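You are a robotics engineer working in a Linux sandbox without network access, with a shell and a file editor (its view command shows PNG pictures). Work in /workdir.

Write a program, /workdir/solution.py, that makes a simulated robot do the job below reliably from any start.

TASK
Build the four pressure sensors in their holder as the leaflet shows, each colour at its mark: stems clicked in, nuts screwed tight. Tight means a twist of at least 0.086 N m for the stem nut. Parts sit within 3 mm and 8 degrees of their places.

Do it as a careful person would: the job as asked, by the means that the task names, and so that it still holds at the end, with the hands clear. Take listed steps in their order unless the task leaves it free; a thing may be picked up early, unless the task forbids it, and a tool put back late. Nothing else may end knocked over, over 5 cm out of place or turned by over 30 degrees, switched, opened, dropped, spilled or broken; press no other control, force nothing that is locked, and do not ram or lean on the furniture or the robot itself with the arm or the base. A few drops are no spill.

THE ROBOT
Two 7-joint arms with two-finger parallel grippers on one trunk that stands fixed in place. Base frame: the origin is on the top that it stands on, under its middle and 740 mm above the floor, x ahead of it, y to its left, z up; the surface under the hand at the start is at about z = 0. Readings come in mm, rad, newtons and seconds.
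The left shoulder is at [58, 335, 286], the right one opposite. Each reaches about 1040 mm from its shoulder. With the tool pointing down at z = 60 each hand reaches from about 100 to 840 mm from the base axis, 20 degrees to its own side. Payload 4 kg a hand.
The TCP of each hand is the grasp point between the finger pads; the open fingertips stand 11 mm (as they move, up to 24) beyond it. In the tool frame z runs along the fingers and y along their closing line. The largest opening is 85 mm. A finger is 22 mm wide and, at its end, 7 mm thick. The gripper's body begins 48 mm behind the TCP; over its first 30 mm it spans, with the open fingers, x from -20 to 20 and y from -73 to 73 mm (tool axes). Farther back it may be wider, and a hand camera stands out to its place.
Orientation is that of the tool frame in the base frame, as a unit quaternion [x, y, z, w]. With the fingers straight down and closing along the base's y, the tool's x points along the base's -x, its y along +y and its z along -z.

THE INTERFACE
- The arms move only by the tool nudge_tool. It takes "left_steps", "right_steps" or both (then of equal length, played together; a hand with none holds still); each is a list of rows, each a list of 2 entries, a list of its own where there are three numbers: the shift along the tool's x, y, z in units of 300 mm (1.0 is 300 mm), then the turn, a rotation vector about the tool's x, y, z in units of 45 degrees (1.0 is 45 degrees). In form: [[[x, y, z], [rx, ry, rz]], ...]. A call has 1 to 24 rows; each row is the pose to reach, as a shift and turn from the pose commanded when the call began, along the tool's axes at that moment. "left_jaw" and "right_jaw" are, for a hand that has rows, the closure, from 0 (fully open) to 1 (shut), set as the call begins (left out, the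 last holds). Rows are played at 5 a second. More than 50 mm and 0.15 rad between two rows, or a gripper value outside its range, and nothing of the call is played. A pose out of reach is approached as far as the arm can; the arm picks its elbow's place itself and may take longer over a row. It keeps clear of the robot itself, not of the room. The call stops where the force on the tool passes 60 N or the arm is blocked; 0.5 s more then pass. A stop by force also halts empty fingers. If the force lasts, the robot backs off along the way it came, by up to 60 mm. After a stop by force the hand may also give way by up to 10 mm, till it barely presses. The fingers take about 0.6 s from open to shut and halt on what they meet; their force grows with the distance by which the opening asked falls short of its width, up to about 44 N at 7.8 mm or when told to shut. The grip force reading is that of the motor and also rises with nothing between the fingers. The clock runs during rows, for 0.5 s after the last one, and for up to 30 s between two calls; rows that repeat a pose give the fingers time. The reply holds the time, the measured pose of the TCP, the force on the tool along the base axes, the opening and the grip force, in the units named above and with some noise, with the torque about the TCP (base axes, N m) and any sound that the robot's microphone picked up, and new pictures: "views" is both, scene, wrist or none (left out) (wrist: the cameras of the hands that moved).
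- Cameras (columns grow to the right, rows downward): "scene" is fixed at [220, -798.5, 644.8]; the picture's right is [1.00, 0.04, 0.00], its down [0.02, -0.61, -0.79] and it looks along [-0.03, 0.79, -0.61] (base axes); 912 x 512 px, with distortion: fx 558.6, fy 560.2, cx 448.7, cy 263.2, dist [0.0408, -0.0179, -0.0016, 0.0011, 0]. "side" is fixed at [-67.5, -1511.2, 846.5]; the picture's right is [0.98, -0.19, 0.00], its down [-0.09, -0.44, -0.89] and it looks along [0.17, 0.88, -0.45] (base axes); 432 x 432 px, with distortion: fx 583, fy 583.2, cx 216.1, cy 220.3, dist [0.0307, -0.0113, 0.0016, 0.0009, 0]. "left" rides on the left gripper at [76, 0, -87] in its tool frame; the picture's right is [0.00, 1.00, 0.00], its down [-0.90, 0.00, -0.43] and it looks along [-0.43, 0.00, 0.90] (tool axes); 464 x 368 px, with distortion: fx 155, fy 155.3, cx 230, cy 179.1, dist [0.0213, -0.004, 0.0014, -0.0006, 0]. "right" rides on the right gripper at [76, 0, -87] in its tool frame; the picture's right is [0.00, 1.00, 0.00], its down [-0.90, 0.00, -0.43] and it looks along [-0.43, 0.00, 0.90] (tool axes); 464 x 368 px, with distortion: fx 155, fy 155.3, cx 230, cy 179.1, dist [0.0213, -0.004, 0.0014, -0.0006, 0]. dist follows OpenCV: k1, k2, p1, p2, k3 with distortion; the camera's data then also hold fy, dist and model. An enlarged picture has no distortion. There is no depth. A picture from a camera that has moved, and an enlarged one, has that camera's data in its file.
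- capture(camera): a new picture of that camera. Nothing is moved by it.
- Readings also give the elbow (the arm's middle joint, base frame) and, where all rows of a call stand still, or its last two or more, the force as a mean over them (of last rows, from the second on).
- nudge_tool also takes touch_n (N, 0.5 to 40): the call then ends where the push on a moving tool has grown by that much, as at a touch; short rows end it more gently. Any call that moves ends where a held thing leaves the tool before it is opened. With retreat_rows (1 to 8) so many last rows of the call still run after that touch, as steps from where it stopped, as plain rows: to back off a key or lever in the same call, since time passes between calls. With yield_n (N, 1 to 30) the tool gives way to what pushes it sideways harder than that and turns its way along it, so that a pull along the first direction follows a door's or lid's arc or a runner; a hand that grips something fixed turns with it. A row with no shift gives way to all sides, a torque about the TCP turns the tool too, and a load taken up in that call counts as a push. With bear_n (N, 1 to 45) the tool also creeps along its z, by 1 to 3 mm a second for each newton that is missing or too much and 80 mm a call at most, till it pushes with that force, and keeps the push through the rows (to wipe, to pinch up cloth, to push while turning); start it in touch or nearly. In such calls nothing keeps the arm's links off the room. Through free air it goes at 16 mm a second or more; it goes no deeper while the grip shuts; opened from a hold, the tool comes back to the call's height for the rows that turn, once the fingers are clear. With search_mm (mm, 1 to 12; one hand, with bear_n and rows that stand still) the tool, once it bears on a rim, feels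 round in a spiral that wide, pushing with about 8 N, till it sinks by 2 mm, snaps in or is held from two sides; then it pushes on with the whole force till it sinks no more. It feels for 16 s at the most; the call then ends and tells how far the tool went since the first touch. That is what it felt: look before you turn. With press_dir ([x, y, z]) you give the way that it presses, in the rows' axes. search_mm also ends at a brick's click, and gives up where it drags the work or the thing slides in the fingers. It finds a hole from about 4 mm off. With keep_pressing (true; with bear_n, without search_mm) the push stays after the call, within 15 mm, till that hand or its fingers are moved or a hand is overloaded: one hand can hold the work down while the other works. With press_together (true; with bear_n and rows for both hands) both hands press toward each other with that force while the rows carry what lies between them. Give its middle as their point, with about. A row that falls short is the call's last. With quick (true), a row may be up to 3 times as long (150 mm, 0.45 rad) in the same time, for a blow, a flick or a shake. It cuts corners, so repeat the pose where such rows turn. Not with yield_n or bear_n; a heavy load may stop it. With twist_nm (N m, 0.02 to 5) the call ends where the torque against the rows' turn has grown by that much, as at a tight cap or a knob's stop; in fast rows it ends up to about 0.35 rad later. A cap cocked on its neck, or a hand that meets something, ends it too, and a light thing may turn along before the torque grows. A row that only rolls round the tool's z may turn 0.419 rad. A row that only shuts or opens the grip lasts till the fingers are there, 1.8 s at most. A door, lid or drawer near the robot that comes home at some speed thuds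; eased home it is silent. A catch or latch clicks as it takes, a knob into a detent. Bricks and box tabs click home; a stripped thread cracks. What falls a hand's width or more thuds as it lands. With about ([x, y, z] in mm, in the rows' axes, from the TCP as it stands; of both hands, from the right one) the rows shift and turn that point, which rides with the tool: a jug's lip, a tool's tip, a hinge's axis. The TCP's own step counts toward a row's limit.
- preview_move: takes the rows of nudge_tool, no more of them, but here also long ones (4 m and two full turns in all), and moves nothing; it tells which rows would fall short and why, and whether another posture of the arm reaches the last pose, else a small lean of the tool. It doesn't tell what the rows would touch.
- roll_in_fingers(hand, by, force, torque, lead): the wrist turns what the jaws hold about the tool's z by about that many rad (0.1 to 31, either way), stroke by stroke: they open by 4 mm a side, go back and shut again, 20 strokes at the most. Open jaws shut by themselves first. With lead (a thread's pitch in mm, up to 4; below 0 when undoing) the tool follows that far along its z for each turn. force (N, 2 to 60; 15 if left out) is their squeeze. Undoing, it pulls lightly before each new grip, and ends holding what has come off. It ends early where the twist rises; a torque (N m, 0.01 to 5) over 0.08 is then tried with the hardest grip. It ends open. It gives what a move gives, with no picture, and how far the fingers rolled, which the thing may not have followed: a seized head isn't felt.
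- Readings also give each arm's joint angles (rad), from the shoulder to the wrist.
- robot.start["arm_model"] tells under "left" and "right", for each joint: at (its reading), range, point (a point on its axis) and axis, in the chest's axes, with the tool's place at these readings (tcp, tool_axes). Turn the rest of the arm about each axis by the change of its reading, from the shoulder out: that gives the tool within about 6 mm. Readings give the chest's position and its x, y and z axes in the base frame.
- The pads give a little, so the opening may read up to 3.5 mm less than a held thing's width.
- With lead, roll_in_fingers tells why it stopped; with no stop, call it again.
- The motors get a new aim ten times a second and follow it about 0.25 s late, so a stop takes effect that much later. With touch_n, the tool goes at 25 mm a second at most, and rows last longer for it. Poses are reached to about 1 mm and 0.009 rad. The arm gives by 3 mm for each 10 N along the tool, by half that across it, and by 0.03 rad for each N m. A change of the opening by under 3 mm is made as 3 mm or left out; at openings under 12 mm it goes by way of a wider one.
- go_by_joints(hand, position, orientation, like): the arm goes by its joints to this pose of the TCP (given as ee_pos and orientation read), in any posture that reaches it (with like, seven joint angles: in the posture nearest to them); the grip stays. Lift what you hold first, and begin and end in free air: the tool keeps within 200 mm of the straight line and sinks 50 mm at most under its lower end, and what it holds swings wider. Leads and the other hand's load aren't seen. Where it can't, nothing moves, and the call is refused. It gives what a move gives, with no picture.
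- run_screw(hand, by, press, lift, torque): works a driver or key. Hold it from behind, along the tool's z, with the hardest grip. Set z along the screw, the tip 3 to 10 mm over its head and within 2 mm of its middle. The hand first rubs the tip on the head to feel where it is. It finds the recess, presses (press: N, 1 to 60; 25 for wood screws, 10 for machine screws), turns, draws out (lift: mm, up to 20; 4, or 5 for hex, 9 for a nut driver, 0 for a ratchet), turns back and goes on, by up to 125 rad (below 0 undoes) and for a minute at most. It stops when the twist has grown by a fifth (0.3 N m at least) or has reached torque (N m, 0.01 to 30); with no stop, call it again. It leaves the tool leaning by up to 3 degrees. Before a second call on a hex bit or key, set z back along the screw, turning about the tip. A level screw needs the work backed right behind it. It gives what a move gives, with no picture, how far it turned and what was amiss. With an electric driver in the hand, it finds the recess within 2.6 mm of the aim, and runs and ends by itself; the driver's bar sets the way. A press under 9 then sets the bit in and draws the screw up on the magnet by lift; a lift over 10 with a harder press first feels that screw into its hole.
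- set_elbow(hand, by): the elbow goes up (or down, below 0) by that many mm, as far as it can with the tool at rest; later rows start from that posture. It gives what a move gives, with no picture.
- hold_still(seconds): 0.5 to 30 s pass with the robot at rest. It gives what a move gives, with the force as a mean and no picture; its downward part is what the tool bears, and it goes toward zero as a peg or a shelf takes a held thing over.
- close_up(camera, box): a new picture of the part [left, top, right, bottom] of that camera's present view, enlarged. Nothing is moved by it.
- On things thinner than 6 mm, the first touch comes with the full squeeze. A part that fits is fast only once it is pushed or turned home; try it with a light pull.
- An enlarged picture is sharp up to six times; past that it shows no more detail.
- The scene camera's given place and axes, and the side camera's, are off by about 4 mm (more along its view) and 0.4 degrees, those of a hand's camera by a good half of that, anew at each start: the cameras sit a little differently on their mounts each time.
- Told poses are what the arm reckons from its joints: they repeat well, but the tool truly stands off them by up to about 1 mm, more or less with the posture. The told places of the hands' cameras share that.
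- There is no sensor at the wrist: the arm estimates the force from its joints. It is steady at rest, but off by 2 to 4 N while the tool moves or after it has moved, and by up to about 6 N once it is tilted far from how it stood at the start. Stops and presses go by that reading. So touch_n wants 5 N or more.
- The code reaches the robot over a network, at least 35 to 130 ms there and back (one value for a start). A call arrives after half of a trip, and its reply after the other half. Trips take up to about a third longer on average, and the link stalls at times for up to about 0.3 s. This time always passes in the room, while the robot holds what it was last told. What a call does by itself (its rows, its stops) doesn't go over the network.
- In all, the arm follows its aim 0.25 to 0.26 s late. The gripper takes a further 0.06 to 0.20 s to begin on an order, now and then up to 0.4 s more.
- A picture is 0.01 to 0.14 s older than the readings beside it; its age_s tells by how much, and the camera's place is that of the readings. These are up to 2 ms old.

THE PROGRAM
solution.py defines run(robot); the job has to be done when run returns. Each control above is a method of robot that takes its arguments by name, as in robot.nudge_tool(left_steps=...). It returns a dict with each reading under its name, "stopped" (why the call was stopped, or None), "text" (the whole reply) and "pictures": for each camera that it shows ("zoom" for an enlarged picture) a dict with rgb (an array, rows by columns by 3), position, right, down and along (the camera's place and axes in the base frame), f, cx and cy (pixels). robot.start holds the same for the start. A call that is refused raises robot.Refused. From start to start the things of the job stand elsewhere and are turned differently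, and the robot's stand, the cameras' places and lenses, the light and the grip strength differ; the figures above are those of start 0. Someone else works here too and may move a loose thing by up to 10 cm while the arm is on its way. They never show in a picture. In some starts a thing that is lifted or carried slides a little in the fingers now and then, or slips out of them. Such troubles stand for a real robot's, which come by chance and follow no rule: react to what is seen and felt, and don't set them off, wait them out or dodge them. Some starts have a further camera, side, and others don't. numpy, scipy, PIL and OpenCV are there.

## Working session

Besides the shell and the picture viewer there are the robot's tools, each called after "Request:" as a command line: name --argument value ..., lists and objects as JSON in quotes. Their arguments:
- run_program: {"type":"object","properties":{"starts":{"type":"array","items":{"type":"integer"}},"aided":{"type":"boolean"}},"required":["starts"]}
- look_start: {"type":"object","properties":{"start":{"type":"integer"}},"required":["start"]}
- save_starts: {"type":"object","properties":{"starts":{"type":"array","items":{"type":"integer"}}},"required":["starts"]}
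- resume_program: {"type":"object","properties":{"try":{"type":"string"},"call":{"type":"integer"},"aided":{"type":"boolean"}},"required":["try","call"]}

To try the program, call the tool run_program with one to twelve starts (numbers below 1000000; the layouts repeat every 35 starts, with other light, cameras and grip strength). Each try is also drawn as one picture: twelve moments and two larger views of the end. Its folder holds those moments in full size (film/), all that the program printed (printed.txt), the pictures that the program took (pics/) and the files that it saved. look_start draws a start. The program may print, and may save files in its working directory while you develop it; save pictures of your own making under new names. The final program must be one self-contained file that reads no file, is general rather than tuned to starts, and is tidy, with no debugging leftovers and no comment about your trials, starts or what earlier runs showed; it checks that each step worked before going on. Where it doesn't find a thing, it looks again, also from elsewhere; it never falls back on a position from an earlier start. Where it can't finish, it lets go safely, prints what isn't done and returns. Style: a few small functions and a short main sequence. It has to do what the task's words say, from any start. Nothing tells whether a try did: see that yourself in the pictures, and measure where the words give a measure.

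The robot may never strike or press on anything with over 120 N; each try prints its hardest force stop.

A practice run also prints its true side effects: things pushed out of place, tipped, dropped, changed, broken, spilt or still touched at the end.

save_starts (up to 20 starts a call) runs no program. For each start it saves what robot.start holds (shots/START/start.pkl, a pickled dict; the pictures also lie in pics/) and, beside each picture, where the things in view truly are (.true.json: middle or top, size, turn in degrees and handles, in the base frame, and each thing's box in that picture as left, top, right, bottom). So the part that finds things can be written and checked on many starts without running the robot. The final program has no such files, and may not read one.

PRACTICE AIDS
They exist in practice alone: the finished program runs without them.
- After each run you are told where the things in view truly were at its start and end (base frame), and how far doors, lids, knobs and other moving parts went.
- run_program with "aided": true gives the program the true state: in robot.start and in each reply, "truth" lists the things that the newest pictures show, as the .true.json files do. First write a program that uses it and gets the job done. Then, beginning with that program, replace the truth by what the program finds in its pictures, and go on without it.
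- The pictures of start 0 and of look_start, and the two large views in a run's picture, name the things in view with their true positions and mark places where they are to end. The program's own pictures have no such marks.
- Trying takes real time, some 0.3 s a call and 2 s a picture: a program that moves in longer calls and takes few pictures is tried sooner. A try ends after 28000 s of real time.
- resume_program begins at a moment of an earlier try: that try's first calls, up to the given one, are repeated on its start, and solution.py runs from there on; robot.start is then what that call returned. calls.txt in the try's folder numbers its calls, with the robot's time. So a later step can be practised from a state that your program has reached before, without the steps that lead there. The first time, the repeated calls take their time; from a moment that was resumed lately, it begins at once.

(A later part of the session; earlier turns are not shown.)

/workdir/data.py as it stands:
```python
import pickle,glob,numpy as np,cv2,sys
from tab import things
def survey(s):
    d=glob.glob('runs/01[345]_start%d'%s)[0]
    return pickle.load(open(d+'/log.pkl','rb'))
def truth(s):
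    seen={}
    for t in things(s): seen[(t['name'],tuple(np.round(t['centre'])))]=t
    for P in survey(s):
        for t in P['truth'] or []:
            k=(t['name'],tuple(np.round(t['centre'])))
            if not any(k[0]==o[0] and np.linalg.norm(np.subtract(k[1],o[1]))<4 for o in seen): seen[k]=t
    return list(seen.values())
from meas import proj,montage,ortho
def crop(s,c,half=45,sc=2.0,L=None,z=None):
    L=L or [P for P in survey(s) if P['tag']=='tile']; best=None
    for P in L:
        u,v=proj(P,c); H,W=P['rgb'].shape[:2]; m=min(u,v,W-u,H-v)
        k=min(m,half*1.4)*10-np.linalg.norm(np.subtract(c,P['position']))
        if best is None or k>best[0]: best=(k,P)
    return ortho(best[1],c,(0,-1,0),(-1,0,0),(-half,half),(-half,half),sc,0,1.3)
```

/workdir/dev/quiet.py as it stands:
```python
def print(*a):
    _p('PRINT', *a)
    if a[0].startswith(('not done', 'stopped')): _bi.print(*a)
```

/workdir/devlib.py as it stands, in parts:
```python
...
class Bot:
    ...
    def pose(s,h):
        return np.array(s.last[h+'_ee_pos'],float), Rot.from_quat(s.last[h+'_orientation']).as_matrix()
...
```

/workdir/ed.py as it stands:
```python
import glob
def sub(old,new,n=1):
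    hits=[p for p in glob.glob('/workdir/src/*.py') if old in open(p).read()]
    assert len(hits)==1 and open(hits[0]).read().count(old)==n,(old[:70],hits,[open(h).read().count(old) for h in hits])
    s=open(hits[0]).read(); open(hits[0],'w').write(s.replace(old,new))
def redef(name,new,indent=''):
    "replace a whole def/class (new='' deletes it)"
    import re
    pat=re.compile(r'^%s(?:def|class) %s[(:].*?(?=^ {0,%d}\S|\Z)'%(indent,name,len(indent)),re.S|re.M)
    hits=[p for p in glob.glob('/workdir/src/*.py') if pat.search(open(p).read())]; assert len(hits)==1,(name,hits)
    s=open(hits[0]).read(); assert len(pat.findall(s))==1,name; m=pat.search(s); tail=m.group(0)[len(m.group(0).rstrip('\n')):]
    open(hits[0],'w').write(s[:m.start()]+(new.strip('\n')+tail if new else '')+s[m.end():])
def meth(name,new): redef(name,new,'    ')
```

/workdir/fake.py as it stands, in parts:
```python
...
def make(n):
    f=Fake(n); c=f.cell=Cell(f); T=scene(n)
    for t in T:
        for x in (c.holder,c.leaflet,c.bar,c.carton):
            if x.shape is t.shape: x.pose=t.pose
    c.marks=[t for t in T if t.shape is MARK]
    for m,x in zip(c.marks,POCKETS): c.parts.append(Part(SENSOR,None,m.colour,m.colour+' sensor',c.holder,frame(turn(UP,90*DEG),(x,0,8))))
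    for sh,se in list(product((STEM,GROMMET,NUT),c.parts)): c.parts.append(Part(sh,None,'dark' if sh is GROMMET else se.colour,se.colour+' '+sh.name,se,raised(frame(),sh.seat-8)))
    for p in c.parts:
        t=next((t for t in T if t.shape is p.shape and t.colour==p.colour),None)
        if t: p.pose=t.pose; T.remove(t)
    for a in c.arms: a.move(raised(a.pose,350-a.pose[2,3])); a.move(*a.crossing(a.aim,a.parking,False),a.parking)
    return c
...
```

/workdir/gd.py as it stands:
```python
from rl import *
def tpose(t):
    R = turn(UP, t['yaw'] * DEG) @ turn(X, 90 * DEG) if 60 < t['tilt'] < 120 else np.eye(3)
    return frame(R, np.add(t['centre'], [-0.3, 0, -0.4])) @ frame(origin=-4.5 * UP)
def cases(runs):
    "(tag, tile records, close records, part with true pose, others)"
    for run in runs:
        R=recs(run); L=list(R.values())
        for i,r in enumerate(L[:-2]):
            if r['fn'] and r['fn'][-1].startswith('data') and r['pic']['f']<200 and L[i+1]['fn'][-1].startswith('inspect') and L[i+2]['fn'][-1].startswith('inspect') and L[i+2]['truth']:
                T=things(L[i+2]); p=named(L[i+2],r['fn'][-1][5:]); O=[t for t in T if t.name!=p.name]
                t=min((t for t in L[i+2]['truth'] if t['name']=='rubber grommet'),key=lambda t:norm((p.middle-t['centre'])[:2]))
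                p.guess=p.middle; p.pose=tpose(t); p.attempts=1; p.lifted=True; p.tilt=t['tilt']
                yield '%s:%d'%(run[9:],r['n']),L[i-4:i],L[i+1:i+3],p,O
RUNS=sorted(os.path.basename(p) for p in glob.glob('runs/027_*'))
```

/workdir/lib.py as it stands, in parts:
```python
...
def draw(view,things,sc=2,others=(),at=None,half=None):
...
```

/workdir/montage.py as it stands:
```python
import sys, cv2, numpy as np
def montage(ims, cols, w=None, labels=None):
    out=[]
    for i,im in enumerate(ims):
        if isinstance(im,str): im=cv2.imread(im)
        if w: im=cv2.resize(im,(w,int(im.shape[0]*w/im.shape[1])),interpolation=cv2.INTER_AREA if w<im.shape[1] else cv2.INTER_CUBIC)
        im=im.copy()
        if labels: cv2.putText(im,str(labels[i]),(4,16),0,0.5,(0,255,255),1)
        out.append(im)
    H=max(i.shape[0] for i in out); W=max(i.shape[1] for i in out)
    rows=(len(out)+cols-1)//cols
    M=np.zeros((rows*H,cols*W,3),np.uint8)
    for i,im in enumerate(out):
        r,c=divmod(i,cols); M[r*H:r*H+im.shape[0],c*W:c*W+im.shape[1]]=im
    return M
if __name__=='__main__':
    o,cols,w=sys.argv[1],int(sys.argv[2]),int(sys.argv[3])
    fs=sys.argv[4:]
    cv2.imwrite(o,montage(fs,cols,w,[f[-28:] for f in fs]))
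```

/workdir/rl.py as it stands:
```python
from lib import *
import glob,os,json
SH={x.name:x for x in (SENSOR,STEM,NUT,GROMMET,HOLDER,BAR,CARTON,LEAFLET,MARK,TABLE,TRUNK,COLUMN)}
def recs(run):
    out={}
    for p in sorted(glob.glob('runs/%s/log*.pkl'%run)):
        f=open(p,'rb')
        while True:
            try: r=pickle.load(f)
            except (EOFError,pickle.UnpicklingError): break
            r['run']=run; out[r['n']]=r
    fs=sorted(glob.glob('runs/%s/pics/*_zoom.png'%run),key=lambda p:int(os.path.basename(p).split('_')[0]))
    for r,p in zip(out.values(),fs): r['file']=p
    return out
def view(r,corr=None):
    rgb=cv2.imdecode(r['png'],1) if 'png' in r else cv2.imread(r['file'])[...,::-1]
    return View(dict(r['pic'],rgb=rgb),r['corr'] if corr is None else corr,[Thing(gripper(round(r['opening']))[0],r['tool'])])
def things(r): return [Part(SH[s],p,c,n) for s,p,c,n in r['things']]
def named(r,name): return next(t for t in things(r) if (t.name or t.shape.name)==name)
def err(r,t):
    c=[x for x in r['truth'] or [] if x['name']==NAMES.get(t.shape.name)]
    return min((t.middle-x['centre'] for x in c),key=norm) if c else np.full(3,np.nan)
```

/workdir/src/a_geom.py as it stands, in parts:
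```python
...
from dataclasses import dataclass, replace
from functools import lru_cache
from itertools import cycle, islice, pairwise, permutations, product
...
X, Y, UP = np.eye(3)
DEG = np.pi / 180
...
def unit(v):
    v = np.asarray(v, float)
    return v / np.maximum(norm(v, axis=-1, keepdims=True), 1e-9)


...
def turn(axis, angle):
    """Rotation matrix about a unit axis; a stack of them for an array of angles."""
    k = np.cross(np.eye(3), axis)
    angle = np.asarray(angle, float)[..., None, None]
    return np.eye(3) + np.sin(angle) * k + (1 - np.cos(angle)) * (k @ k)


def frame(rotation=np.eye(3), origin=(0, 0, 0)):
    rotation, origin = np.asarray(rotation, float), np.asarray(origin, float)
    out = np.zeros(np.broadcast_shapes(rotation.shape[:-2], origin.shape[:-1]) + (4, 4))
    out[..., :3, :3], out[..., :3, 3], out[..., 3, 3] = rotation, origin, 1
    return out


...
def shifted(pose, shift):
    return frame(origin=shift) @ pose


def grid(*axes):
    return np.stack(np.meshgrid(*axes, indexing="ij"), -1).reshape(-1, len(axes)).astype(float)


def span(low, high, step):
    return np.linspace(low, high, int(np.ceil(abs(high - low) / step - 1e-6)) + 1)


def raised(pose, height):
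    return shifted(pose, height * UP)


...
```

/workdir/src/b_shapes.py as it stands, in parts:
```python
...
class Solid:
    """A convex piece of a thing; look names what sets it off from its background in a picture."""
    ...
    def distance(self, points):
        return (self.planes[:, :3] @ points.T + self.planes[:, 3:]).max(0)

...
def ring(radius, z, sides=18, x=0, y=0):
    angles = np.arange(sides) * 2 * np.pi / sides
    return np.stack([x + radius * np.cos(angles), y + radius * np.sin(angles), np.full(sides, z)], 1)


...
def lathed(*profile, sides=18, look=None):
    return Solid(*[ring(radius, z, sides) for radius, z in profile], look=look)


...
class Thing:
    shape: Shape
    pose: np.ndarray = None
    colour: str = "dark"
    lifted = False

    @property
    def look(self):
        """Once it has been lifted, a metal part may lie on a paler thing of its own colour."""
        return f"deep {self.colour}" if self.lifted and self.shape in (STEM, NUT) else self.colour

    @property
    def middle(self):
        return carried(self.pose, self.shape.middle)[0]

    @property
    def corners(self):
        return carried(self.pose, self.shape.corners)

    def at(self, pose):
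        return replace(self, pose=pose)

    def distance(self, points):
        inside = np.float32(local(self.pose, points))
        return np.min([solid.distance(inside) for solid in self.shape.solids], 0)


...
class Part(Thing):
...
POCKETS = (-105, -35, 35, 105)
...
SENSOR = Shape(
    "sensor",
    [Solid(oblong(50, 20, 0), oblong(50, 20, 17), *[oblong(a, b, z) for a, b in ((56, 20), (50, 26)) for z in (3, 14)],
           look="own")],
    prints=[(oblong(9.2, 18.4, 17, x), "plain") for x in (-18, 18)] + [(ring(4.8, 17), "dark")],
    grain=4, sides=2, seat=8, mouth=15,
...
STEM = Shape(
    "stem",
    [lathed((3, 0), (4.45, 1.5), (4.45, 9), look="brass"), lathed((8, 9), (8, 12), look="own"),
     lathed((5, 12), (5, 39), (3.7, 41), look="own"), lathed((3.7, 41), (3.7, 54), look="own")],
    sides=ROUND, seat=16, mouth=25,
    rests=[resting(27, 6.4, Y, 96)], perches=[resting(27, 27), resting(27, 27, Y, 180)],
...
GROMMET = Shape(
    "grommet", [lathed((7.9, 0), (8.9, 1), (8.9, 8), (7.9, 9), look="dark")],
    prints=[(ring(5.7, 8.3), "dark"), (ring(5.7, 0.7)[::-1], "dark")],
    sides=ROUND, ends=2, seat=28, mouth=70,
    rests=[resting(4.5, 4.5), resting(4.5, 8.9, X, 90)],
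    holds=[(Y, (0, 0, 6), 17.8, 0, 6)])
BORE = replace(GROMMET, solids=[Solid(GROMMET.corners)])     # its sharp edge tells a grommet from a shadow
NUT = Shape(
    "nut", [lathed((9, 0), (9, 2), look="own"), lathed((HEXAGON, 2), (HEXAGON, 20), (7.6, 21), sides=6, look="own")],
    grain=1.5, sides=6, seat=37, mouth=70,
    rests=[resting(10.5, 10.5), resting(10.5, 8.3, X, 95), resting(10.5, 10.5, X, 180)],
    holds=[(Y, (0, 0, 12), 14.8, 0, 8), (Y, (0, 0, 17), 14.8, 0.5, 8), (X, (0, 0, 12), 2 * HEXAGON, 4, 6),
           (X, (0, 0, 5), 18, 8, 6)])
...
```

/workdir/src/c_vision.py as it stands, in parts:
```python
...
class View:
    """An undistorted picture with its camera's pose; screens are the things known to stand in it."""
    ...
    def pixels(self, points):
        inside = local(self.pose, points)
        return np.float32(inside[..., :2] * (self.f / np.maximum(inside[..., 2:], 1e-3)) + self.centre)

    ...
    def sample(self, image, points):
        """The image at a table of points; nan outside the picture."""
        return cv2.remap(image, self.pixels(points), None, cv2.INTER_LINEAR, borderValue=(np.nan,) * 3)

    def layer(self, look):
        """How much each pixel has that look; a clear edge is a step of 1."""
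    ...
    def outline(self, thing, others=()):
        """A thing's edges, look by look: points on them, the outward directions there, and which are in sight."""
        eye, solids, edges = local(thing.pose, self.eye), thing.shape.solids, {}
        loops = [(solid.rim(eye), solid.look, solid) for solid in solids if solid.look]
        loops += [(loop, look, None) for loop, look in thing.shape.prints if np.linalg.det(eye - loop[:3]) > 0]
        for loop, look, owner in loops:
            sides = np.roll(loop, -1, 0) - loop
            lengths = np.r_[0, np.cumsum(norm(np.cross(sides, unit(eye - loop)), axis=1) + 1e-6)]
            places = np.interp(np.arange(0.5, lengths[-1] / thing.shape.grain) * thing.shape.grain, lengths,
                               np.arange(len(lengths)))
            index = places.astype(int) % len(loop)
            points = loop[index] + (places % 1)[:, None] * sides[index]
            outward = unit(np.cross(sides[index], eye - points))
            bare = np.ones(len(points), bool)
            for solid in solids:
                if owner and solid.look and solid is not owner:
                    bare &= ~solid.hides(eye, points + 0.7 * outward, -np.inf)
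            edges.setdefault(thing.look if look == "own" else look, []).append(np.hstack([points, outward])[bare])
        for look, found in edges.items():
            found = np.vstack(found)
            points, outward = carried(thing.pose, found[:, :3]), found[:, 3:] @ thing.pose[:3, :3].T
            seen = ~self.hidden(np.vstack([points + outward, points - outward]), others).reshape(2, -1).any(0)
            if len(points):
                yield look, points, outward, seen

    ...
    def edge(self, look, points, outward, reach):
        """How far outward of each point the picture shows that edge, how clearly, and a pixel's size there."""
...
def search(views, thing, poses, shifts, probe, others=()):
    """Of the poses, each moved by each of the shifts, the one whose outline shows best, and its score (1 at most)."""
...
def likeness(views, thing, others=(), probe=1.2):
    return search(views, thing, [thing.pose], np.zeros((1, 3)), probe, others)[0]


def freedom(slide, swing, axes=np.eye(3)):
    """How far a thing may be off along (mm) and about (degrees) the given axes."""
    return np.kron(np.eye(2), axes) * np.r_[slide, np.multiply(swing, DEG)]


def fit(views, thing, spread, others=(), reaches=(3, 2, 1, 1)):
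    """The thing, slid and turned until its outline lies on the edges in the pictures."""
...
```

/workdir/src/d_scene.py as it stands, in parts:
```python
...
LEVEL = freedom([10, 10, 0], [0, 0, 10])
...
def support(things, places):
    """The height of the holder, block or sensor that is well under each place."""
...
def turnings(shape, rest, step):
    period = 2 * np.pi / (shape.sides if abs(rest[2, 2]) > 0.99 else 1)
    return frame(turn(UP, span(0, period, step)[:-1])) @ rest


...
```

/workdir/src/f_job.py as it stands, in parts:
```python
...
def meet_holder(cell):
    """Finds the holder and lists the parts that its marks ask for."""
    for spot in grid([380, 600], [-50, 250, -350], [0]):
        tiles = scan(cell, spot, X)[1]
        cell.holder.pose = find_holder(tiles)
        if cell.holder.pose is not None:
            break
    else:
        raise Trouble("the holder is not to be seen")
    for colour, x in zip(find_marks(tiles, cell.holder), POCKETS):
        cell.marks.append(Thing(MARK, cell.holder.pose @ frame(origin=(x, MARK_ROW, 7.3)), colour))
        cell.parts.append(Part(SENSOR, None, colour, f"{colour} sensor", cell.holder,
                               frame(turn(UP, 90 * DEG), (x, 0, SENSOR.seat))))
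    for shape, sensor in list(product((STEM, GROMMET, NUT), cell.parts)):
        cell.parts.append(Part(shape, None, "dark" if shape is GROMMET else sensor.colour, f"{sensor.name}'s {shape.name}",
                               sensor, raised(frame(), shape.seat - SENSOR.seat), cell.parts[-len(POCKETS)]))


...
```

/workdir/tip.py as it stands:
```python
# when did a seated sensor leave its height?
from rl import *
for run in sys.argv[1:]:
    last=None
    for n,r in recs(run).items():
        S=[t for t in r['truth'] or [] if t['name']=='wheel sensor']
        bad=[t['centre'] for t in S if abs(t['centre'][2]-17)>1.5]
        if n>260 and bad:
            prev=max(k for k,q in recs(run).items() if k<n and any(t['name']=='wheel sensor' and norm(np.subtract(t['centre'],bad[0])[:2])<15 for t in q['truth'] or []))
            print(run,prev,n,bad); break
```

View /workdir/tmp/m.png

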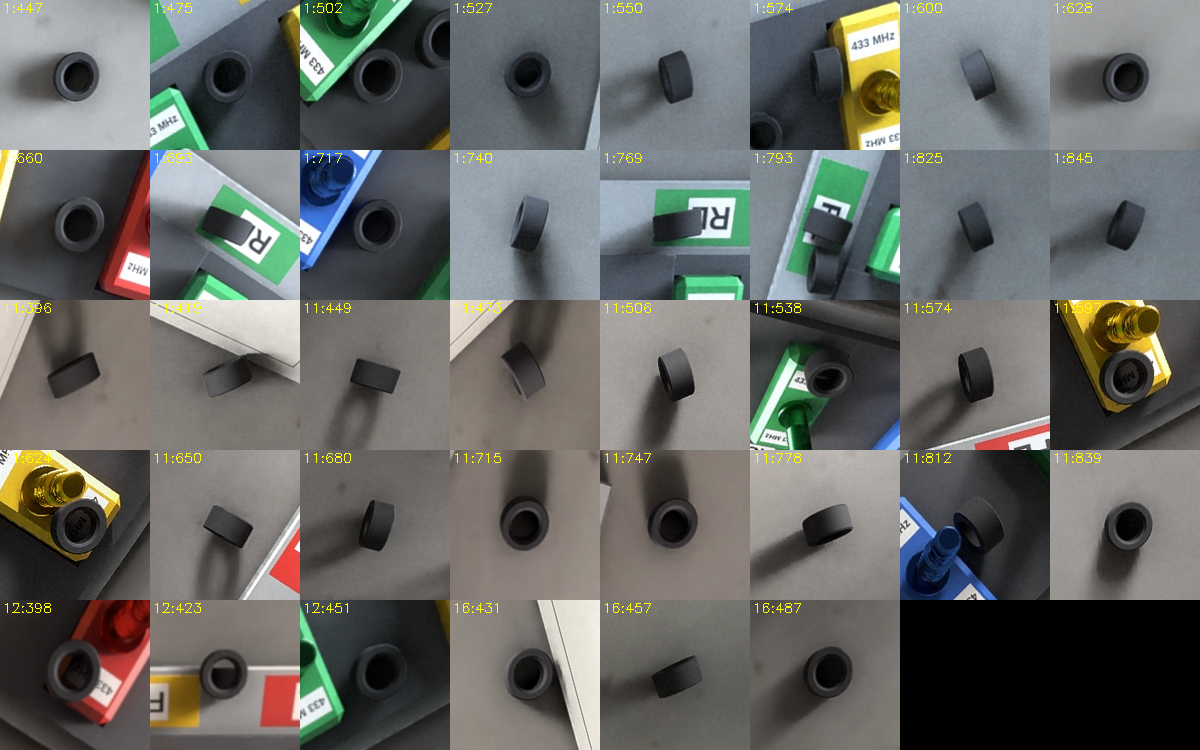

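```bash
cd /workdir && cat > tmp/g1.py <<'E'
from gd import *
import lib
old=View.contrast
def contrast(self,look,points,outward):
    if look!='rubber': return old(self,look,points,outward)
    D=self.layer('dark'); P=self.layer('plain')
    along=np.cross(outward,unit(self.eye-points[0]))
    a,b,c,d=[self.sample(D,points+s) for s in (-outward,outward,-along,along)]
    step,drift=a-b,abs(c-d)
    pin,pout=self.sample(P,points-2*outward),self.sample(P,points+2*outward)
    sq=(abs(step)-drift)/(abs(step)+drift+K)
    return sq*np.where(step>0,1,pout*REV)*pin-(1-pin)*.5
View.contrast=contrast
K,REV=0.15,0.7
RUB=replace(GROMMET,solids=[lathed((7.9, 0), (8.9, 1), (8.9, 8), (7.9, 9), look="rubber")],prints=[(l,'rubber') for l,_ in GROMMET.prints])
def dense(views,O,c,half=50):
    out=[]; th=Thing(RUB)
    for b in grid(*[span(-half+10,half-10,20)]*2,[0])+c*[1,1,0]:
        near=[o for o in O if o.distance(b[None])[0]<40+o.shape.height]
        sh=grid(*[span(-9.3,9.3,1.45)]*2,[0]); sh[:,2]=support(near,b+sh)
        for k,rest in enumerate(GROMMET.rests):
            s,p=search(views,th,shifted(turnings(GROMMET,rest,15*DEG)[:12],b),sh,0.9,near)
            out.append((s,k,th.at(p)))
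    return out
for tag,tiles,close,p,O in cases(RUNS):
    V=[view(r) for r in close]; t0=time.time()
    M=dense(V,O,p.guess); good=[m for m in M if norm((m[2].middle-p.middle)[:2])<4 and m[1]==(p.tilt==90)]; bad=[m for m in M if m not in good and norm((m[2].middle-p.middle)[:2])>12]; mid=[m for m in M if m not in good and m not in bad]
    f=lambda L:max(L,key=lambda m:m[0],default=(0,0,p))
    print(tag,'t%3d z%2.0f'%(p.tilt,p.middle[2]),'good %.2f near %.2f bad %.2f k%d'%(f(good)[0],f(mid)[0],f(bad)[0],f(bad)[1]),(f(bad)[2].middle-p.middle).round(),'%.1fs'%(time.time()-t0))
E
python3 - < tmp/g1.py
```

```text
1:447 t180 z 5 good 0.60 near 0.39 bad 0.45 k1 [-55. -38.  12.] 1.2s
1:475 t  0 z20 good 0.00 near 0.24 bad 0.19 k1 [53. -1.  4.] 1.4s
1:502 t180 z20 good 0.00 near 0.03 bad 0.37 k1 [ 46.  53. -11.] 1.5s
1:527 t  0 z 5 good 0.54 near 0.31 bad 0.21 k1 [  7. -15.   4.] 1.4s
1:550 t 90 z 9 good 0.50 near 0.28 bad 0.20 k1 [ 11. -17.   0.] 1.4s
1:574 t 90 z24 good 0.00 near 0.19 bad 0.28 k1 [-19.  21.   0.] 1.7s
1:600 t 90 z 9 good 0.54 near 0.21 bad 0.33 k1 [ 12. -16.   0.] 1.4s
1:628 t  0 z 5 good 0.58 near 0.43 bad 0.31 k1 [-5. 52.  4.] 1.4s
1:660 t  0 z20 good 0.00 near 0.18 bad 0.32 k1 [ 34.  12. -11.] 1.7s
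1:693 t 90 z17 good 0.22 near 0.22 bad 0.27 k1 [-20. -19.  -8.] 1.7s
1:717 t  0 z20 good 0.00 near 0.16 bad 0.37 k1 [-48.  27.  -3.] 1.7s
1:740 t 90 z 9 good 0.51 near 0.23 bad 0.33 k1 [ 11. -15.   0.] 1.4s
1:769 t 90 z17 good 0.33 near 0.15 bad 0.30 k1 [15. 39.  7.] 1.7s
1:793 t 90 z17 good 0.38 near 0.20 bad 0.28 k1 [  4. -16.   0.] 1.6s
1:825 t 90 z 9 good 0.49 near 0.24 bad 0.23 k1 [ 12. -15.   0.] 1.2s
1:845 t 90 z 9 good 0.45 near 0.24 bad 0.27 k1 [ 14. -22.   0.] 1.2s
11:396 t 90 z 9 good 0.54 near 0.30 bad 0.25 k1 [ 12. -15.   0.] 1.2s
11:419 t 90 z 9 good 0.31 near 0.43 bad 0.29 k1 [18. 47.  0.] 1.2s
11:449 t 90 z 9 good 0.55 near 0.30 bad 0.40 k1 [-53.  47.   0.] 1.3s
11:473 t 90 z 9 good 0.43 near 0.21 bad 0.34 k1 [ 19. -48.   0.] 1.2s
11:506 t 90 z 9 good 0.49 near 0.22 bad 0.34 k1 [ 10. -15.   0.] 1.2s
11:538 t  0 z30 good 0.00 near 0.11 bad 0.18 k0 [  7.  50. -10.] 1.6s
11:574 t 90 z 9 good 0.51 near 0.22 bad 0.33 k1 [ 14. -18.   0.] 1.6s
11:597 t  0 z30 good 0.00 near 0.00 bad 0.27 k1 [16. 36. -6.] 1.7s
11:624 t  0 z30 good 0.00 near 0.20 bad 0.35 k1 [-24. -15.  -6.] 1.7s
11:650 t 90 z 9 good 0.47 near 0.26 bad 0.29 k1 [ 10. -19.   0.] 1.6s
11:680 t 90 z 9 good 0.51 near 0.22 bad 0.36 k1 [18. 44.  0.] 1.5s
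11:715 t  0 z 5 good 0.64 near 0.39 bad 0.26 k0 [  8. -14.  -0.] 1.5s
11:747 t  0 z 5 good 0.57 near 0.33 bad 0.48 k1 [ 42. -10.   4.] 1.5s
11:778 t 90 z 9 good 0.57 near 0.24 bad 0.39 k1 [ 14. -18.   0.] 1.4s
11:812 t 90 z24 good 0.00 near 0.19 bad 0.31 k1 [ 41.  28. -15.] 1.7s
11:839 t180 z 5 good 0.62 near 0.35 bad 0.30 k0 [  9. -12.  -0.] 1.4s
12:398 t  0 z30 good 0.00 near 0.07 bad 0.35 k1 [ 14.  53. -13.] 1.6s
12:423 t  0 z13 good 0.40 near 0.33 bad 0.27 k1 [-7. 30. -4.] 1.6s
12:451 t180 z20 good 0.00 near 0.16 bad 0.29 k1 [14.  4. -3.] 1.8s
16:431 t180 z 5 good 0.55 near 0.36 bad 0.27 k1 [  7. -15.   4.] 1.5s
16:457 t 90 z 9 good 0.48 near 0.31 bad 0.32 k1 [ 10. -15.   0.] 1.4s
16:487 t  0 z 5 good 0.59 near 0.41 bad 0.36 k1 [-37.  -8.   4.] 1.6s
```

```bash
cd /workdir && cat > tmp/a.py <<'E'
from gd import *
cols=[]
for tag,tiles,close,p,O in cases(RUNS):
    if tag not in ('1:502','1:574','1:717','11:597','11:812','12:451'): continue
    v=view(close[0]); u,w=v.pixels(p.middle); crop=lambda im:cv2.resize(cv2.getRectSubPix(im,(100,100),(float(u),float(w))),None,fx=2,fy=2)
    D=v.layer('dark'); g=np.hypot(*np.gradient(D)); G=lambda a:cv2.cvtColor(np.uint8(np.clip(a,0,255)),cv2.COLOR_GRAY2BGR)
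    cols.append(np.vstack([draw(v,[p],2,O,at=p.middle,half=100),crop(G(g*600)),crop(G(v.layer('plain')*255))]))
cv2.imwrite('tmp/m.png',np.hstack(cols))
E
python3 - < tmp/a.py
```

```text
(no output)
```

View /workdir/tmp/m.png

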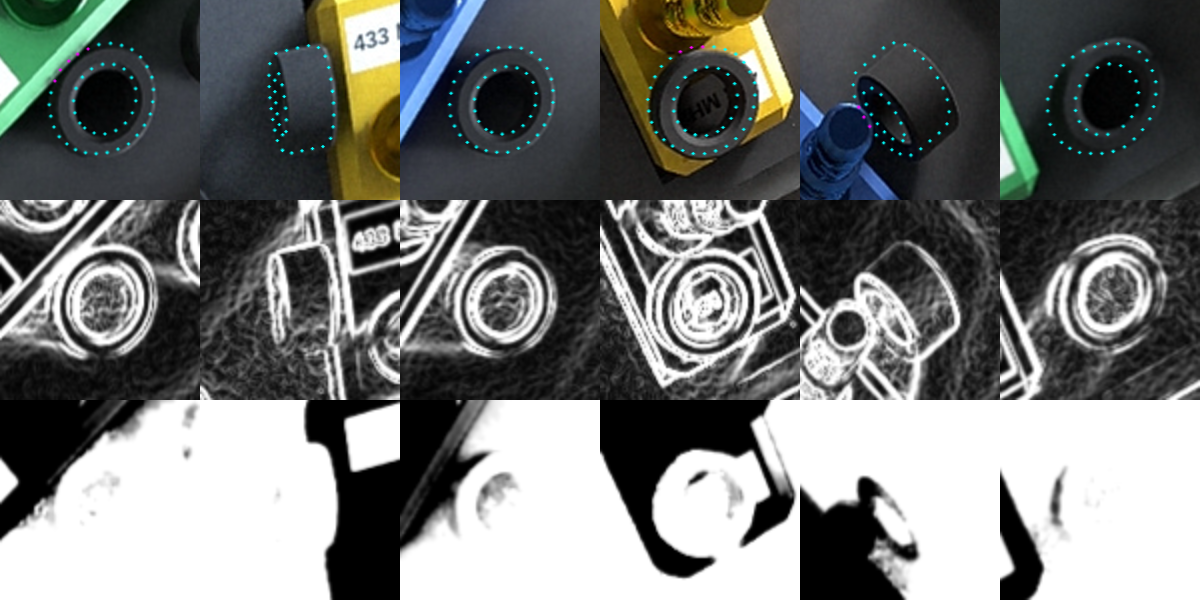

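```bash
cd /workdir && cat > tmp/g1.py <<'E'
from gd import *
import lib
old=View.contrast
def grain(self):
    if 'sharp' not in self.layers:
        L=self.layer('light'); gy,gx=np.gradient(L-cv2.GaussianBlur(L,(0,0),HP))
        J=cv2.GaussianBlur(np.dstack([gx*gx-gy*gy,2*gx*gy,gx*gx+gy*gy]),(0,0),SIG)
        self.layers['sharp']=J/(J[...,2:]+K**2)
    return self.layers['sharp']
def contrast(self,look,points,outward):
    if look not in ('rubber','sharp'): return old(self,look,points,outward)
    o=unit(outward); x,y=unit(o@self.pose[:3,:2]).T
    J=self.sample(grain(self),points); s=(J[...,0]*(x*x-y*y)+J[...,1]*2*x*y).clip(0)**PW
    if look=='sharp': return s
    step=self.sample(self.layer('light'),points-1.6*o)-self.sample(self.layer('light'),points+1.6*o)
    pin,pout=[self.sample(self.layer('plain'),points+k*o) for k in(-1.6,1.6)]
    return s*pin*np.clip(0.5+1.7*pout-step,0,1)
View.contrast=contrast
K,HP,SIG,PW=0.025,3,1.2,3
RUB=replace(GROMMET,solids=[lathed((7.9, 0), (8.9, 1), (8.9, 8), (7.9, 9), look="rubber")],prints=[(l,'sharp') for l,_ in GROMMET.prints])
def dense(views,O,c,half=50):
    out=[]; th=Thing(RUB)
    for b in grid(*[span(-half+10,half-10,20)]*2,[0])+c*[1,1,0]:
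        near=[o for o in O if o.distance(b[None])[0]<40+o.shape.height]
        sh=grid(*[span(-9.5,9.5,1)]*2,[0]); z=support(near,b+sh)
        for k,rest in enumerate(GROMMET.rests):
          for f in np.unique(z):
            s,p=search(views,th,shifted(turnings(GROMMET,rest,10*DEG)[:18],b+f*UP),sh[z==f],0.9,near)
            if p is not None: out.append((s,k,th.at(p)))
    return out
ims=[]
for tag,tiles,close,p,O in cases(RUNS):
    V=[view(r) for r in close]; t0=time.time()
    M=dense(V,O,p.guess); good=[m for m in M if norm((m[2].middle-p.middle)[:2])<4 and m[1]==(p.tilt==90)]; bad=[m for m in M if m not in good and norm((m[2].middle-p.middle)[:2])>12]; mid=[m for m in M if m not in good and m not in bad]
    f=lambda L:max(L,key=lambda m:m[0],default=(0,0,p))
    print(tag,'t%3d z%2.0f'%(p.tilt,p.middle[2]),'%.2f near %.2f bad %.2f k%d'%(f(good)[0],f(mid)[0],f(bad)[0],f(bad)[1]),end=' | ' if len(ims)%2==0 else '\n')
    ims.append(draw(V[0],[f(bad)[2]],1,O,at=f(bad)[2].middle,half=60))
print(time.time()-t0); ims+= [ims[0]*0]*(-len(ims)%10)
cv2.imwrite('tmp/m.png',np.vstack([np.hstack(ims[i:i+10]) for i in range(0,len(ims),10)]))
E
python3 - < tmp/g1.py
```

```text
1:447 t180 z 5 0.68 near 0.37 bad 0.41 k1 | 1:475 t  0 z20 0.58 near 0.31 bad 0.32 k1
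1:502 t180 z20 0.55 near 0.33 bad 0.61 k0 | 1:527 t  0 z 5 0.58 near 0.31 bad 0.29 k1
1:550 t 90 z 9 0.58 near 0.21 bad 0.17 k1 | 1:574 t 90 z24 0.32 near 0.21 bad 0.31 k1
1:600 t 90 z 9 0.53 near 0.24 bad 0.25 k1 | 1:628 t  0 z 5 0.71 near 0.37 bad 0.15 k1
1:660 t  0 z20 0.55 near 0.32 bad 0.39 k1 | 1:693 t 90 z17 0.55 near 0.17 bad 0.37 k1
1:717 t  0 z20 0.59 near 0.30 bad 0.51 k1 | 1:740 t 90 z 9 0.57 near 0.22 bad 0.09 k1
1:769 t 90 z17 0.57 near 0.28 bad 0.48 k1 | 1:793 t 90 z17 0.44 near 0.25 bad 0.46 k1
1:825 t 90 z 9 0.60 near 0.21 bad 0.12 k1 | 1:845 t 90 z 9 0.53 near 0.22 bad 0.04 k1
11:396 t 90 z 9 0.71 near 0.20 bad 0.33 k1 | 11:419 t 90 z 9 0.58 near 0.34 bad 0.40 k1
11:449 t 90 z 9 0.65 near 0.27 bad 0.38 k1 | 11:473 t 90 z 9 0.63 near 0.17 bad 0.38 k1
11:506 t 90 z 9 0.58 near 0.20 bad 0.13 k1 | 11:538 t  0 z30 0.33 near 0.23 bad 0.25 k1
11:574 t 90 z 9 0.68 near 0.36 bad 0.49 k1 | 11:597 t  0 z30 0.48 near 0.26 bad 0.36 k1
11:624 t  0 z30 0.45 near 0.27 bad 0.32 k1 | 11:650 t 90 z 9 0.73 near 0.34 bad 0.36 k1
11:680 t 90 z 9 0.56 near 0.21 bad 0.40 k1 | 11:715 t  0 z 5 0.76 near 0.39 bad 0.35 k1
11:747 t  0 z 5 0.73 near 0.35 bad 0.43 k1 | 11:778 t 90 z 9 0.61 near 0.21 bad 0.20 k1
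11:812 t 90 z24 0.46 near 0.22 bad 0.33 k1 | 11:839 t180 z 5 0.66 near 0.34 bad 0.21 k1
12:398 t  0 z30 0.43 near 0.31 bad 0.37 k1 | 12:423 t  0 z13 0.54 near 0.38 bad 0.49 k1
12:451 t180 z20 0.54 near 0.28 bad 0.35 k1 | 16:431 t180 z 5 0.66 near 0.39 bad 0.33 k1
16:457 t 90 z 9 0.64 near 0.37 bad 0.07 k1 | 16:487 t  0 z 5 0.72 near 0.36 bad 0.44 k1
4.136863946914673
```

View /workdir/tmp/m.png

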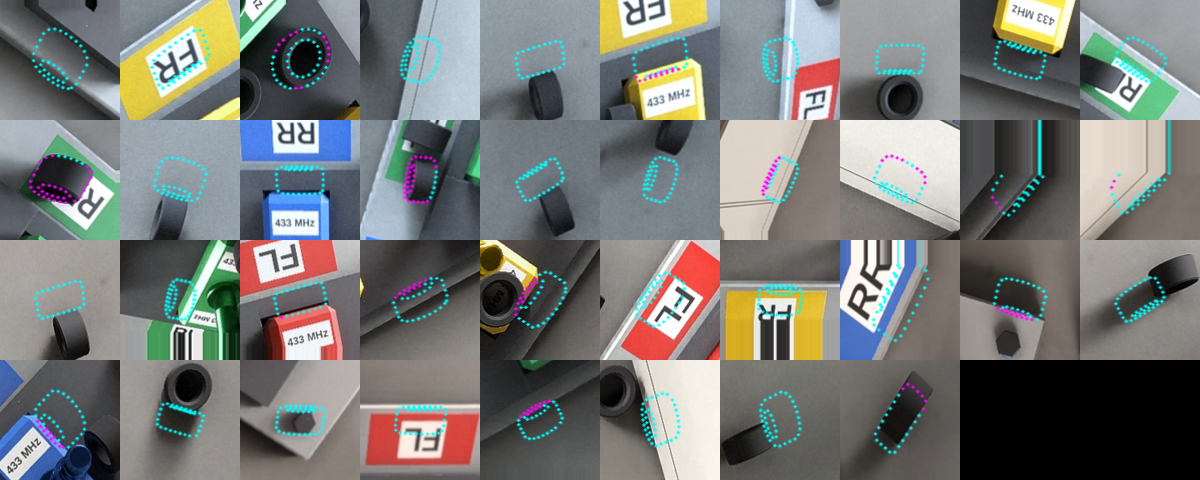

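```bash
cd /workdir && python3 - <<'E'
from ed import *
sub('''        """Once it has been lifted, a metal part may lie on a paler thing of its own colour."""
        return f"deep {self.colour}" if self.lifted and self.shape in (STEM, NUT) else self.colour
''','''        """Once it has been lifted, a part may come to lie on a thing of its own colour."""
        if not self.lifted or self.shape is SENSOR:
            return self.colour
        return "rubber" if self.shape is GROMMET else f"deep {self.colour}"
''')
sub('''    colour: str = "dark"
    lifted = False
''','''    colour: str = "dark"
    lifted: bool = False
''')
sub('(8.9, 8), (7.9, 9), look="dark")]','(8.9, 8), (7.9, 9), look="own")]')
sub('''BORE = replace(GROMMET, solids=[Solid(GROMMET.corners)])     # its sharp edge tells a grommet from a shadow
''','')
sub('from functools import lru_cache','from functools import cached_property, lru_cache')
meth('contrast','''
    @cached_property
    def creases(self):
        """The direction of sharp edges at each pixel, as a vector of twice their angle that is short where there are none."""
        down, right = np.gradient(self.layer("light") - cv2.GaussianBlur(self.layer("light"), (0, 0), 3))
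        tensor = cv2.GaussianBlur(np.dstack([right ** 2 - down ** 2, 2 * right * down, right ** 2 + down ** 2]), (0, 0), 1.2)
        return tensor[..., :2] / (tensor[..., 2:] + 0.025 ** 2)

    def contrast(self, look, points, outward):
        """How much more of the look there is inside than outside.

        A deep colour also shows against a paler one, and rubber against any dark grey, by the sharpness of its edge."""
        def sides(name, outward=outward):
            return [self.sample(self.layer(name), points + side * outward) for side in (-1, 1)]

        if look == "any":
            return abs(self.contrast("light", points, outward))
        if look == "rubber":
            (x, y), (inside, outside) = unit(outward @ self.pose[:3, :2]).T, sides("plain", 1.6 * unit(outward))
            sharp = (self.sample(self.creases, points) * np.c_[x * x - y * y, 2 * x * y]).sum(-1).clip(0) ** 3
            return sharp * inside * np.clip(0.5 + 1.7 * outside + np.subtract(*sides("dark", 1.6 * unit(outward))), 0, 1)
        inside, outside = sides(look.split()[-1])
        shade = self.contrast("dark", points, outward).clip(0) if "deep" in look else 0
        return np.clip(inside - outside + inside * outside * shade, -1, 1)
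''')
sub('''def freedom(''','''def closure(views, thing, others):
    """How well a thing's outline shows on the side where it shows least."""
    edges = [np.c_[view.contrast(look, points[None], 0.6 * outward)[0], outward][seen]
             for view in views for look, points, outward, seen in view.outline(thing, others)]
    edges = np.vstack([np.zeros((0, 4)), *edges])
    edges = edges[np.isfinite(edges[:, 0])]
    weights = (edges[:, 1:] @ ring(1, 0).T).clip(0) ** 4
    return (edges[:, 0] @ weights / (weights.sum(0) + 0.5)).min()


def freedom(''')
E
cat > tmp/g2.py <<'E'
from gd import *
def dense(views,O,c,half=50):
    out=[]; th=Thing(GROMMET,lifted=True)
    for b in grid(*[span(-half+10,half-10,20)]*2,[0])+c*[1,1,0]:
        near=[o for o in O if o.distance(b[None])[0]<40+o.shape.height]
        sh=grid(*[span(-9.5,9.5,1)]*2,[0]); z=support(near,b+sh)
        for k,rest in enumerate(GROMMET.rests):
          for f in np.unique(z):
            s,p=search(views,th,shifted(turnings(GROMMET,rest,10*DEG)[:18],b+f*UP),sh[z==f],0.9,near)
            if s>0.2:
                t=fit(views,th.at(p),LEVEL,near,(1.5,1)); out.append((closure(views,t,near),k,t,likeness(views,t,near,0.6)))
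    return out
ims=[]
for tag,tiles,close,p,O in cases(RUNS):
    V=[view(r) for r in close]; t0=time.time()
    M=[m for m in dense(V,O,p.guess) if min(o.distance(m[2].middle[None])[0] for o in O)>0]
    good=[m for m in M if norm((m[2].middle-p.middle)[:2])<4 and m[1]==(p.tilt==90)]; bad=[m for m in M if m not in good and norm((m[2].middle-p.middle)[:2])>12]; mid=[m for m in M if m not in good and m not in bad]
    f=lambda L:max(L,key=lambda m:m[0]+m[3],default=(0,0,p,0)); g=lambda L:'%.2f/%.2f'%(f(L)[0],f(L)[3])
    print(tag,'t%d z%.0f'%(p.tilt,p.middle[2]),g(good),'n',g(mid),'b',g(bad),end=' | ' if len(ims)%2==0 else '\n')
    ims.append(draw(V[0],[f(bad)[2]],1,O,at=f(bad)[2].middle,half=60))
print(time.time()-t0); ims+= [ims[0]*0]*(-len(ims)%10)
cv2.imwrite('tmp/m.png',np.vstack([np.hstack(ims[i:i+10]) for i in range(0,len(ims),10)]))
E
python3 - < tmp/g2.py
```

```text
Traceback (most recent call last):
  File "/workdir/gd.py", line 11, in cases
    T=things(L[i+2]); p=named(L[i+2],r['fn'][-1][5:]); O=[t for t in T if t.name!=p.name]
                        ~~~~~^^^^^^^^^^^^^^^^^^^^^^^^
  File "/workdir/rl.py", line 19, in named
    def named(r,name): return next(t for t in things(r) if (t.name or t.shape.name)==name)
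                              ~~~~^^^^^^^^^^^^^^^^^^^^^^^^^^^^^^^^^^^^^^^^^^^^^^^^^^^^^^^^
StopIteration

The above exception was the direct cause of the following exception:

Traceback (most recent call last):
  File "<stdin>", line 14, in <module>
RuntimeError: generator raised StopIteration
```

```bash
cd /workdir && python3 - <<'E'
from ed import *
sub('''Part(SENSOR, None, colour, f"{colour} sensor", cell.holder,
                               frame(turn(UP, 90 * DEG), (x, 0, SENSOR.seat))))''','''Part(SENSOR, colour=colour, name=f"{colour} sensor", base=cell.holder,
                               seat=frame(turn(UP, 90 * DEG), (x, 0, SENSOR.seat))))''')
sub('''Part(shape, None, "dark" if shape is GROMMET else sensor.colour, f"{sensor.name}'s {shape.name}",
                               sensor, raised(frame(), shape.seat - SENSOR.seat), cell.parts[-len(POCKETS)]))''','''Part(shape, colour="dark" if shape is GROMMET else sensor.colour, name=f"{sensor.name}'s {shape.name}",
                               base=sensor, seat=raised(frame(), shape.seat - SENSOR.seat), after=cell.parts[-len(POCKETS)]))''')
E
sed -i 's/Part(SH\[s\],p,c,n)/Part(SH[s],p,c,name=n)/' rl.py; sed -i "s/Part(SENSOR,None,m.colour,/Part(SENSOR,None,m.colour,False,/; s/else se.colour,se.colour+/else se.colour,False,se.colour+/" fake.py; grep -n "Part(" t_all.py t_plan.py see.py tip.py; python3 - < tmp/g2.py
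```

```text
t_all.py:13:            p=Part(shape,None,col if shape is not GROMMET else 'dark')
1:447 t180 z5 0.71/0.81 n 0.18/0.36 b 0.19/0.27 | 1:475 t0 z20 0.64/0.73 n 0.19/0.28 b -0.00/0.20
1:502 t180 z20 0.48/0.66 n 0.21/0.35 b 0.00/0.31 | 1:527 t0 z5 0.67/0.77 n 0.32/0.39 b 0.00/0.00
1:550 t90 z9 0.23/0.46 n 0.01/0.23 b 0.00/0.00 | 1:574 t90 z24 0.12/0.29 n 0.01/0.23 b 0.01/0.38
1:600 t90 z9 0.29/0.57 n 0.07/0.28 b 0.00/0.00 | 1:628 t0 z5 0.72/0.82 n 0.14/0.36 b 0.00/0.00
1:660 t0 z20 0.53/0.68 n 0.24/0.34 b -0.00/0.25 | 1:693 t90 z17 0.20/0.39 n 0.17/0.33 b -0.01/0.28
1:717 t0 z20 0.43/0.68 n 0.25/0.31 b 0.14/0.19 | 1:740 t90 z9 0.36/0.52 n 0.07/0.28 b 0.00/0.00
1:769 t90 z17 0.14/0.42 n 0.15/0.32 b 0.17/0.31 | 1:793 t90 z17 -0.18/0.19 n 0.10/0.29 b 0.12/0.15
1:825 t90 z9 0.44/0.59 n 0.04/0.25 b 0.00/0.00 | 1:845 t90 z9 0.31/0.45 n 0.04/0.28 b 0.00/0.00
11:396 t90 z9 0.22/0.54 n -0.05/0.20 b 0.00/0.22 | 11:419 t90 z9 0.17/0.47 n 0.16/0.27 b -0.02/0.25
11:449 t90 z9 0.14/0.45 n 0.04/0.21 b -0.03/0.22 | 11:473 t90 z9 0.32/0.42 n 0.01/0.22 b 0.00/0.27
11:506 t90 z9 0.29/0.51 n 0.09/0.30 b 0.00/0.00 | 11:538 t0 z30 0.36/0.52 n 0.30/0.40 b 0.08/0.18
11:574 t90 z9 0.04/0.38 n 0.10/0.18 b 0.00/0.30 | 11:597 t0 z30 0.29/0.54 n 0.14/0.26 b 0.00/0.24
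11:624 t0 z30 0.48/0.57 n 0.13/0.24 b 0.01/0.21 | 11:650 t90 z9 0.12/0.40 n 0.10/0.24 b 0.16/0.25
11:680 t90 z9 0.41/0.52 n 0.03/0.25 b 0.00/0.25 | 11:715 t0 z5 0.81/0.88 n 0.25/0.41 b 0.04/0.16
11:747 t0 z5 0.75/0.82 n 0.27/0.37 b 0.21/0.25 | 11:778 t90 z9 0.30/0.63 n 0.01/0.47 b 0.05/0.17
11:812 t90 z24 -0.10/0.28 n 0.06/0.21 b 0.17/0.30 | 11:839 t180 z5 0.62/0.79 n 0.18/0.34 b 0.09/0.21
12:398 t0 z30 0.37/0.52 n 0.17/0.31 b 0.19/0.28 | 12:423 t0 z13 0.18/0.58 n 0.10/0.33 b 0.00/0.30
12:451 t180 z20 0.58/0.69 n 0.26/0.33 b 0.00/0.27 | 16:431 t180 z5 0.56/0.78 n 0.23/0.35 b 0.12/0.26
16:457 t90 z9 0.44/0.60 n 0.11/0.28 b 0.00/0.00 | 16:487 t0 z5 0.78/0.83 n 0.19/0.41 b 0.11/0.22
4.018974304199219
```

```bash
cd /workdir && python3 - <<'E'
from ed import *
sub('''        loops += [(loop, look, None) for loop, look in thing.shape.prints if np.linalg.det(eye - loop[:3]) > 0]
''','''        loops += [(loop, look, None) for loop, look in thing.shape.prints
                  if unit(np.cross(*(loop[1:3] - loop[0]))) @ unit(eye - loop[0]) > 0.5 * (thing.shape is GROMMET)]
''')
E
sed -i "s/ims.append(draw(V\[0\],\[f(bad)\[2\]\],1,O,at=f(bad)\[2\].middle,half=60))/ims.append(draw(V[0],[f(good)[2]],2,O,at=p.middle,half=80))/; s/%10/%7/; s/i+10/i+7/; s/len(ims),10)/len(ims),7)/; s/    V=\[view/    if p.tilt!=90: continue\n    V=[view/" tmp/g2.py; python3 - < tmp/g2.py
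```

```text
1:550 t90 z9 0.50/0.64 n 0.01/0.23 b 0.00/0.00 | 1:574 t90 z24 0.05/0.26 n 0.00/0.00 b 0.13/0.28
1:600 t90 z9 0.30/0.61 n 0.07/0.28 b 0.00/0.00 | 1:693 t90 z17 0.45/0.60 n 0.17/0.33 b 0.17/0.29
1:740 t90 z9 0.39/0.58 n 0.07/0.28 b 0.00/0.00 | 1:769 t90 z17 0.37/0.50 n 0.15/0.32 b 0.19/0.34
1:793 t90 z17 0.27/0.39 n 0.10/0.29 b 0.12/0.15 | 1:825 t90 z9 0.44/0.60 n 0.04/0.25 b 0.00/0.00
1:845 t90 z9 0.41/0.61 n 0.04/0.28 b 0.00/0.00 | 11:396 t90 z9 0.51/0.69 n -0.05/0.20 b 0.00/0.26
11:419 t90 z9 0.18/0.53 n 0.16/0.27 b 0.00/0.29 | 11:449 t90 z9 0.48/0.64 n 0.04/0.21 b 0.00/0.21
11:473 t90 z9 0.39/0.62 n 0.01/0.22 b 0.00/0.21 | 11:506 t90 z9 0.47/0.63 n 0.09/0.30 b 0.00/0.00
11:574 t90 z9 0.50/0.66 n 0.10/0.18 b 0.17/0.31 | 11:650 t90 z9 0.52/0.68 n 0.10/0.24 b 0.19/0.30
11:680 t90 z9 0.42/0.59 n 0.03/0.25 b 0.02/0.29 | 11:778 t90 z9 0.30/0.63 n 0.08/0.33 b 0.05/0.17
11:812 t90 z24 0.25/0.48 n 0.06/0.21 b 0.14/0.22 | 16:457 t90 z9 0.43/0.68 n 0.11/0.28 b 0.00/0.00
2.3734307289123535
```

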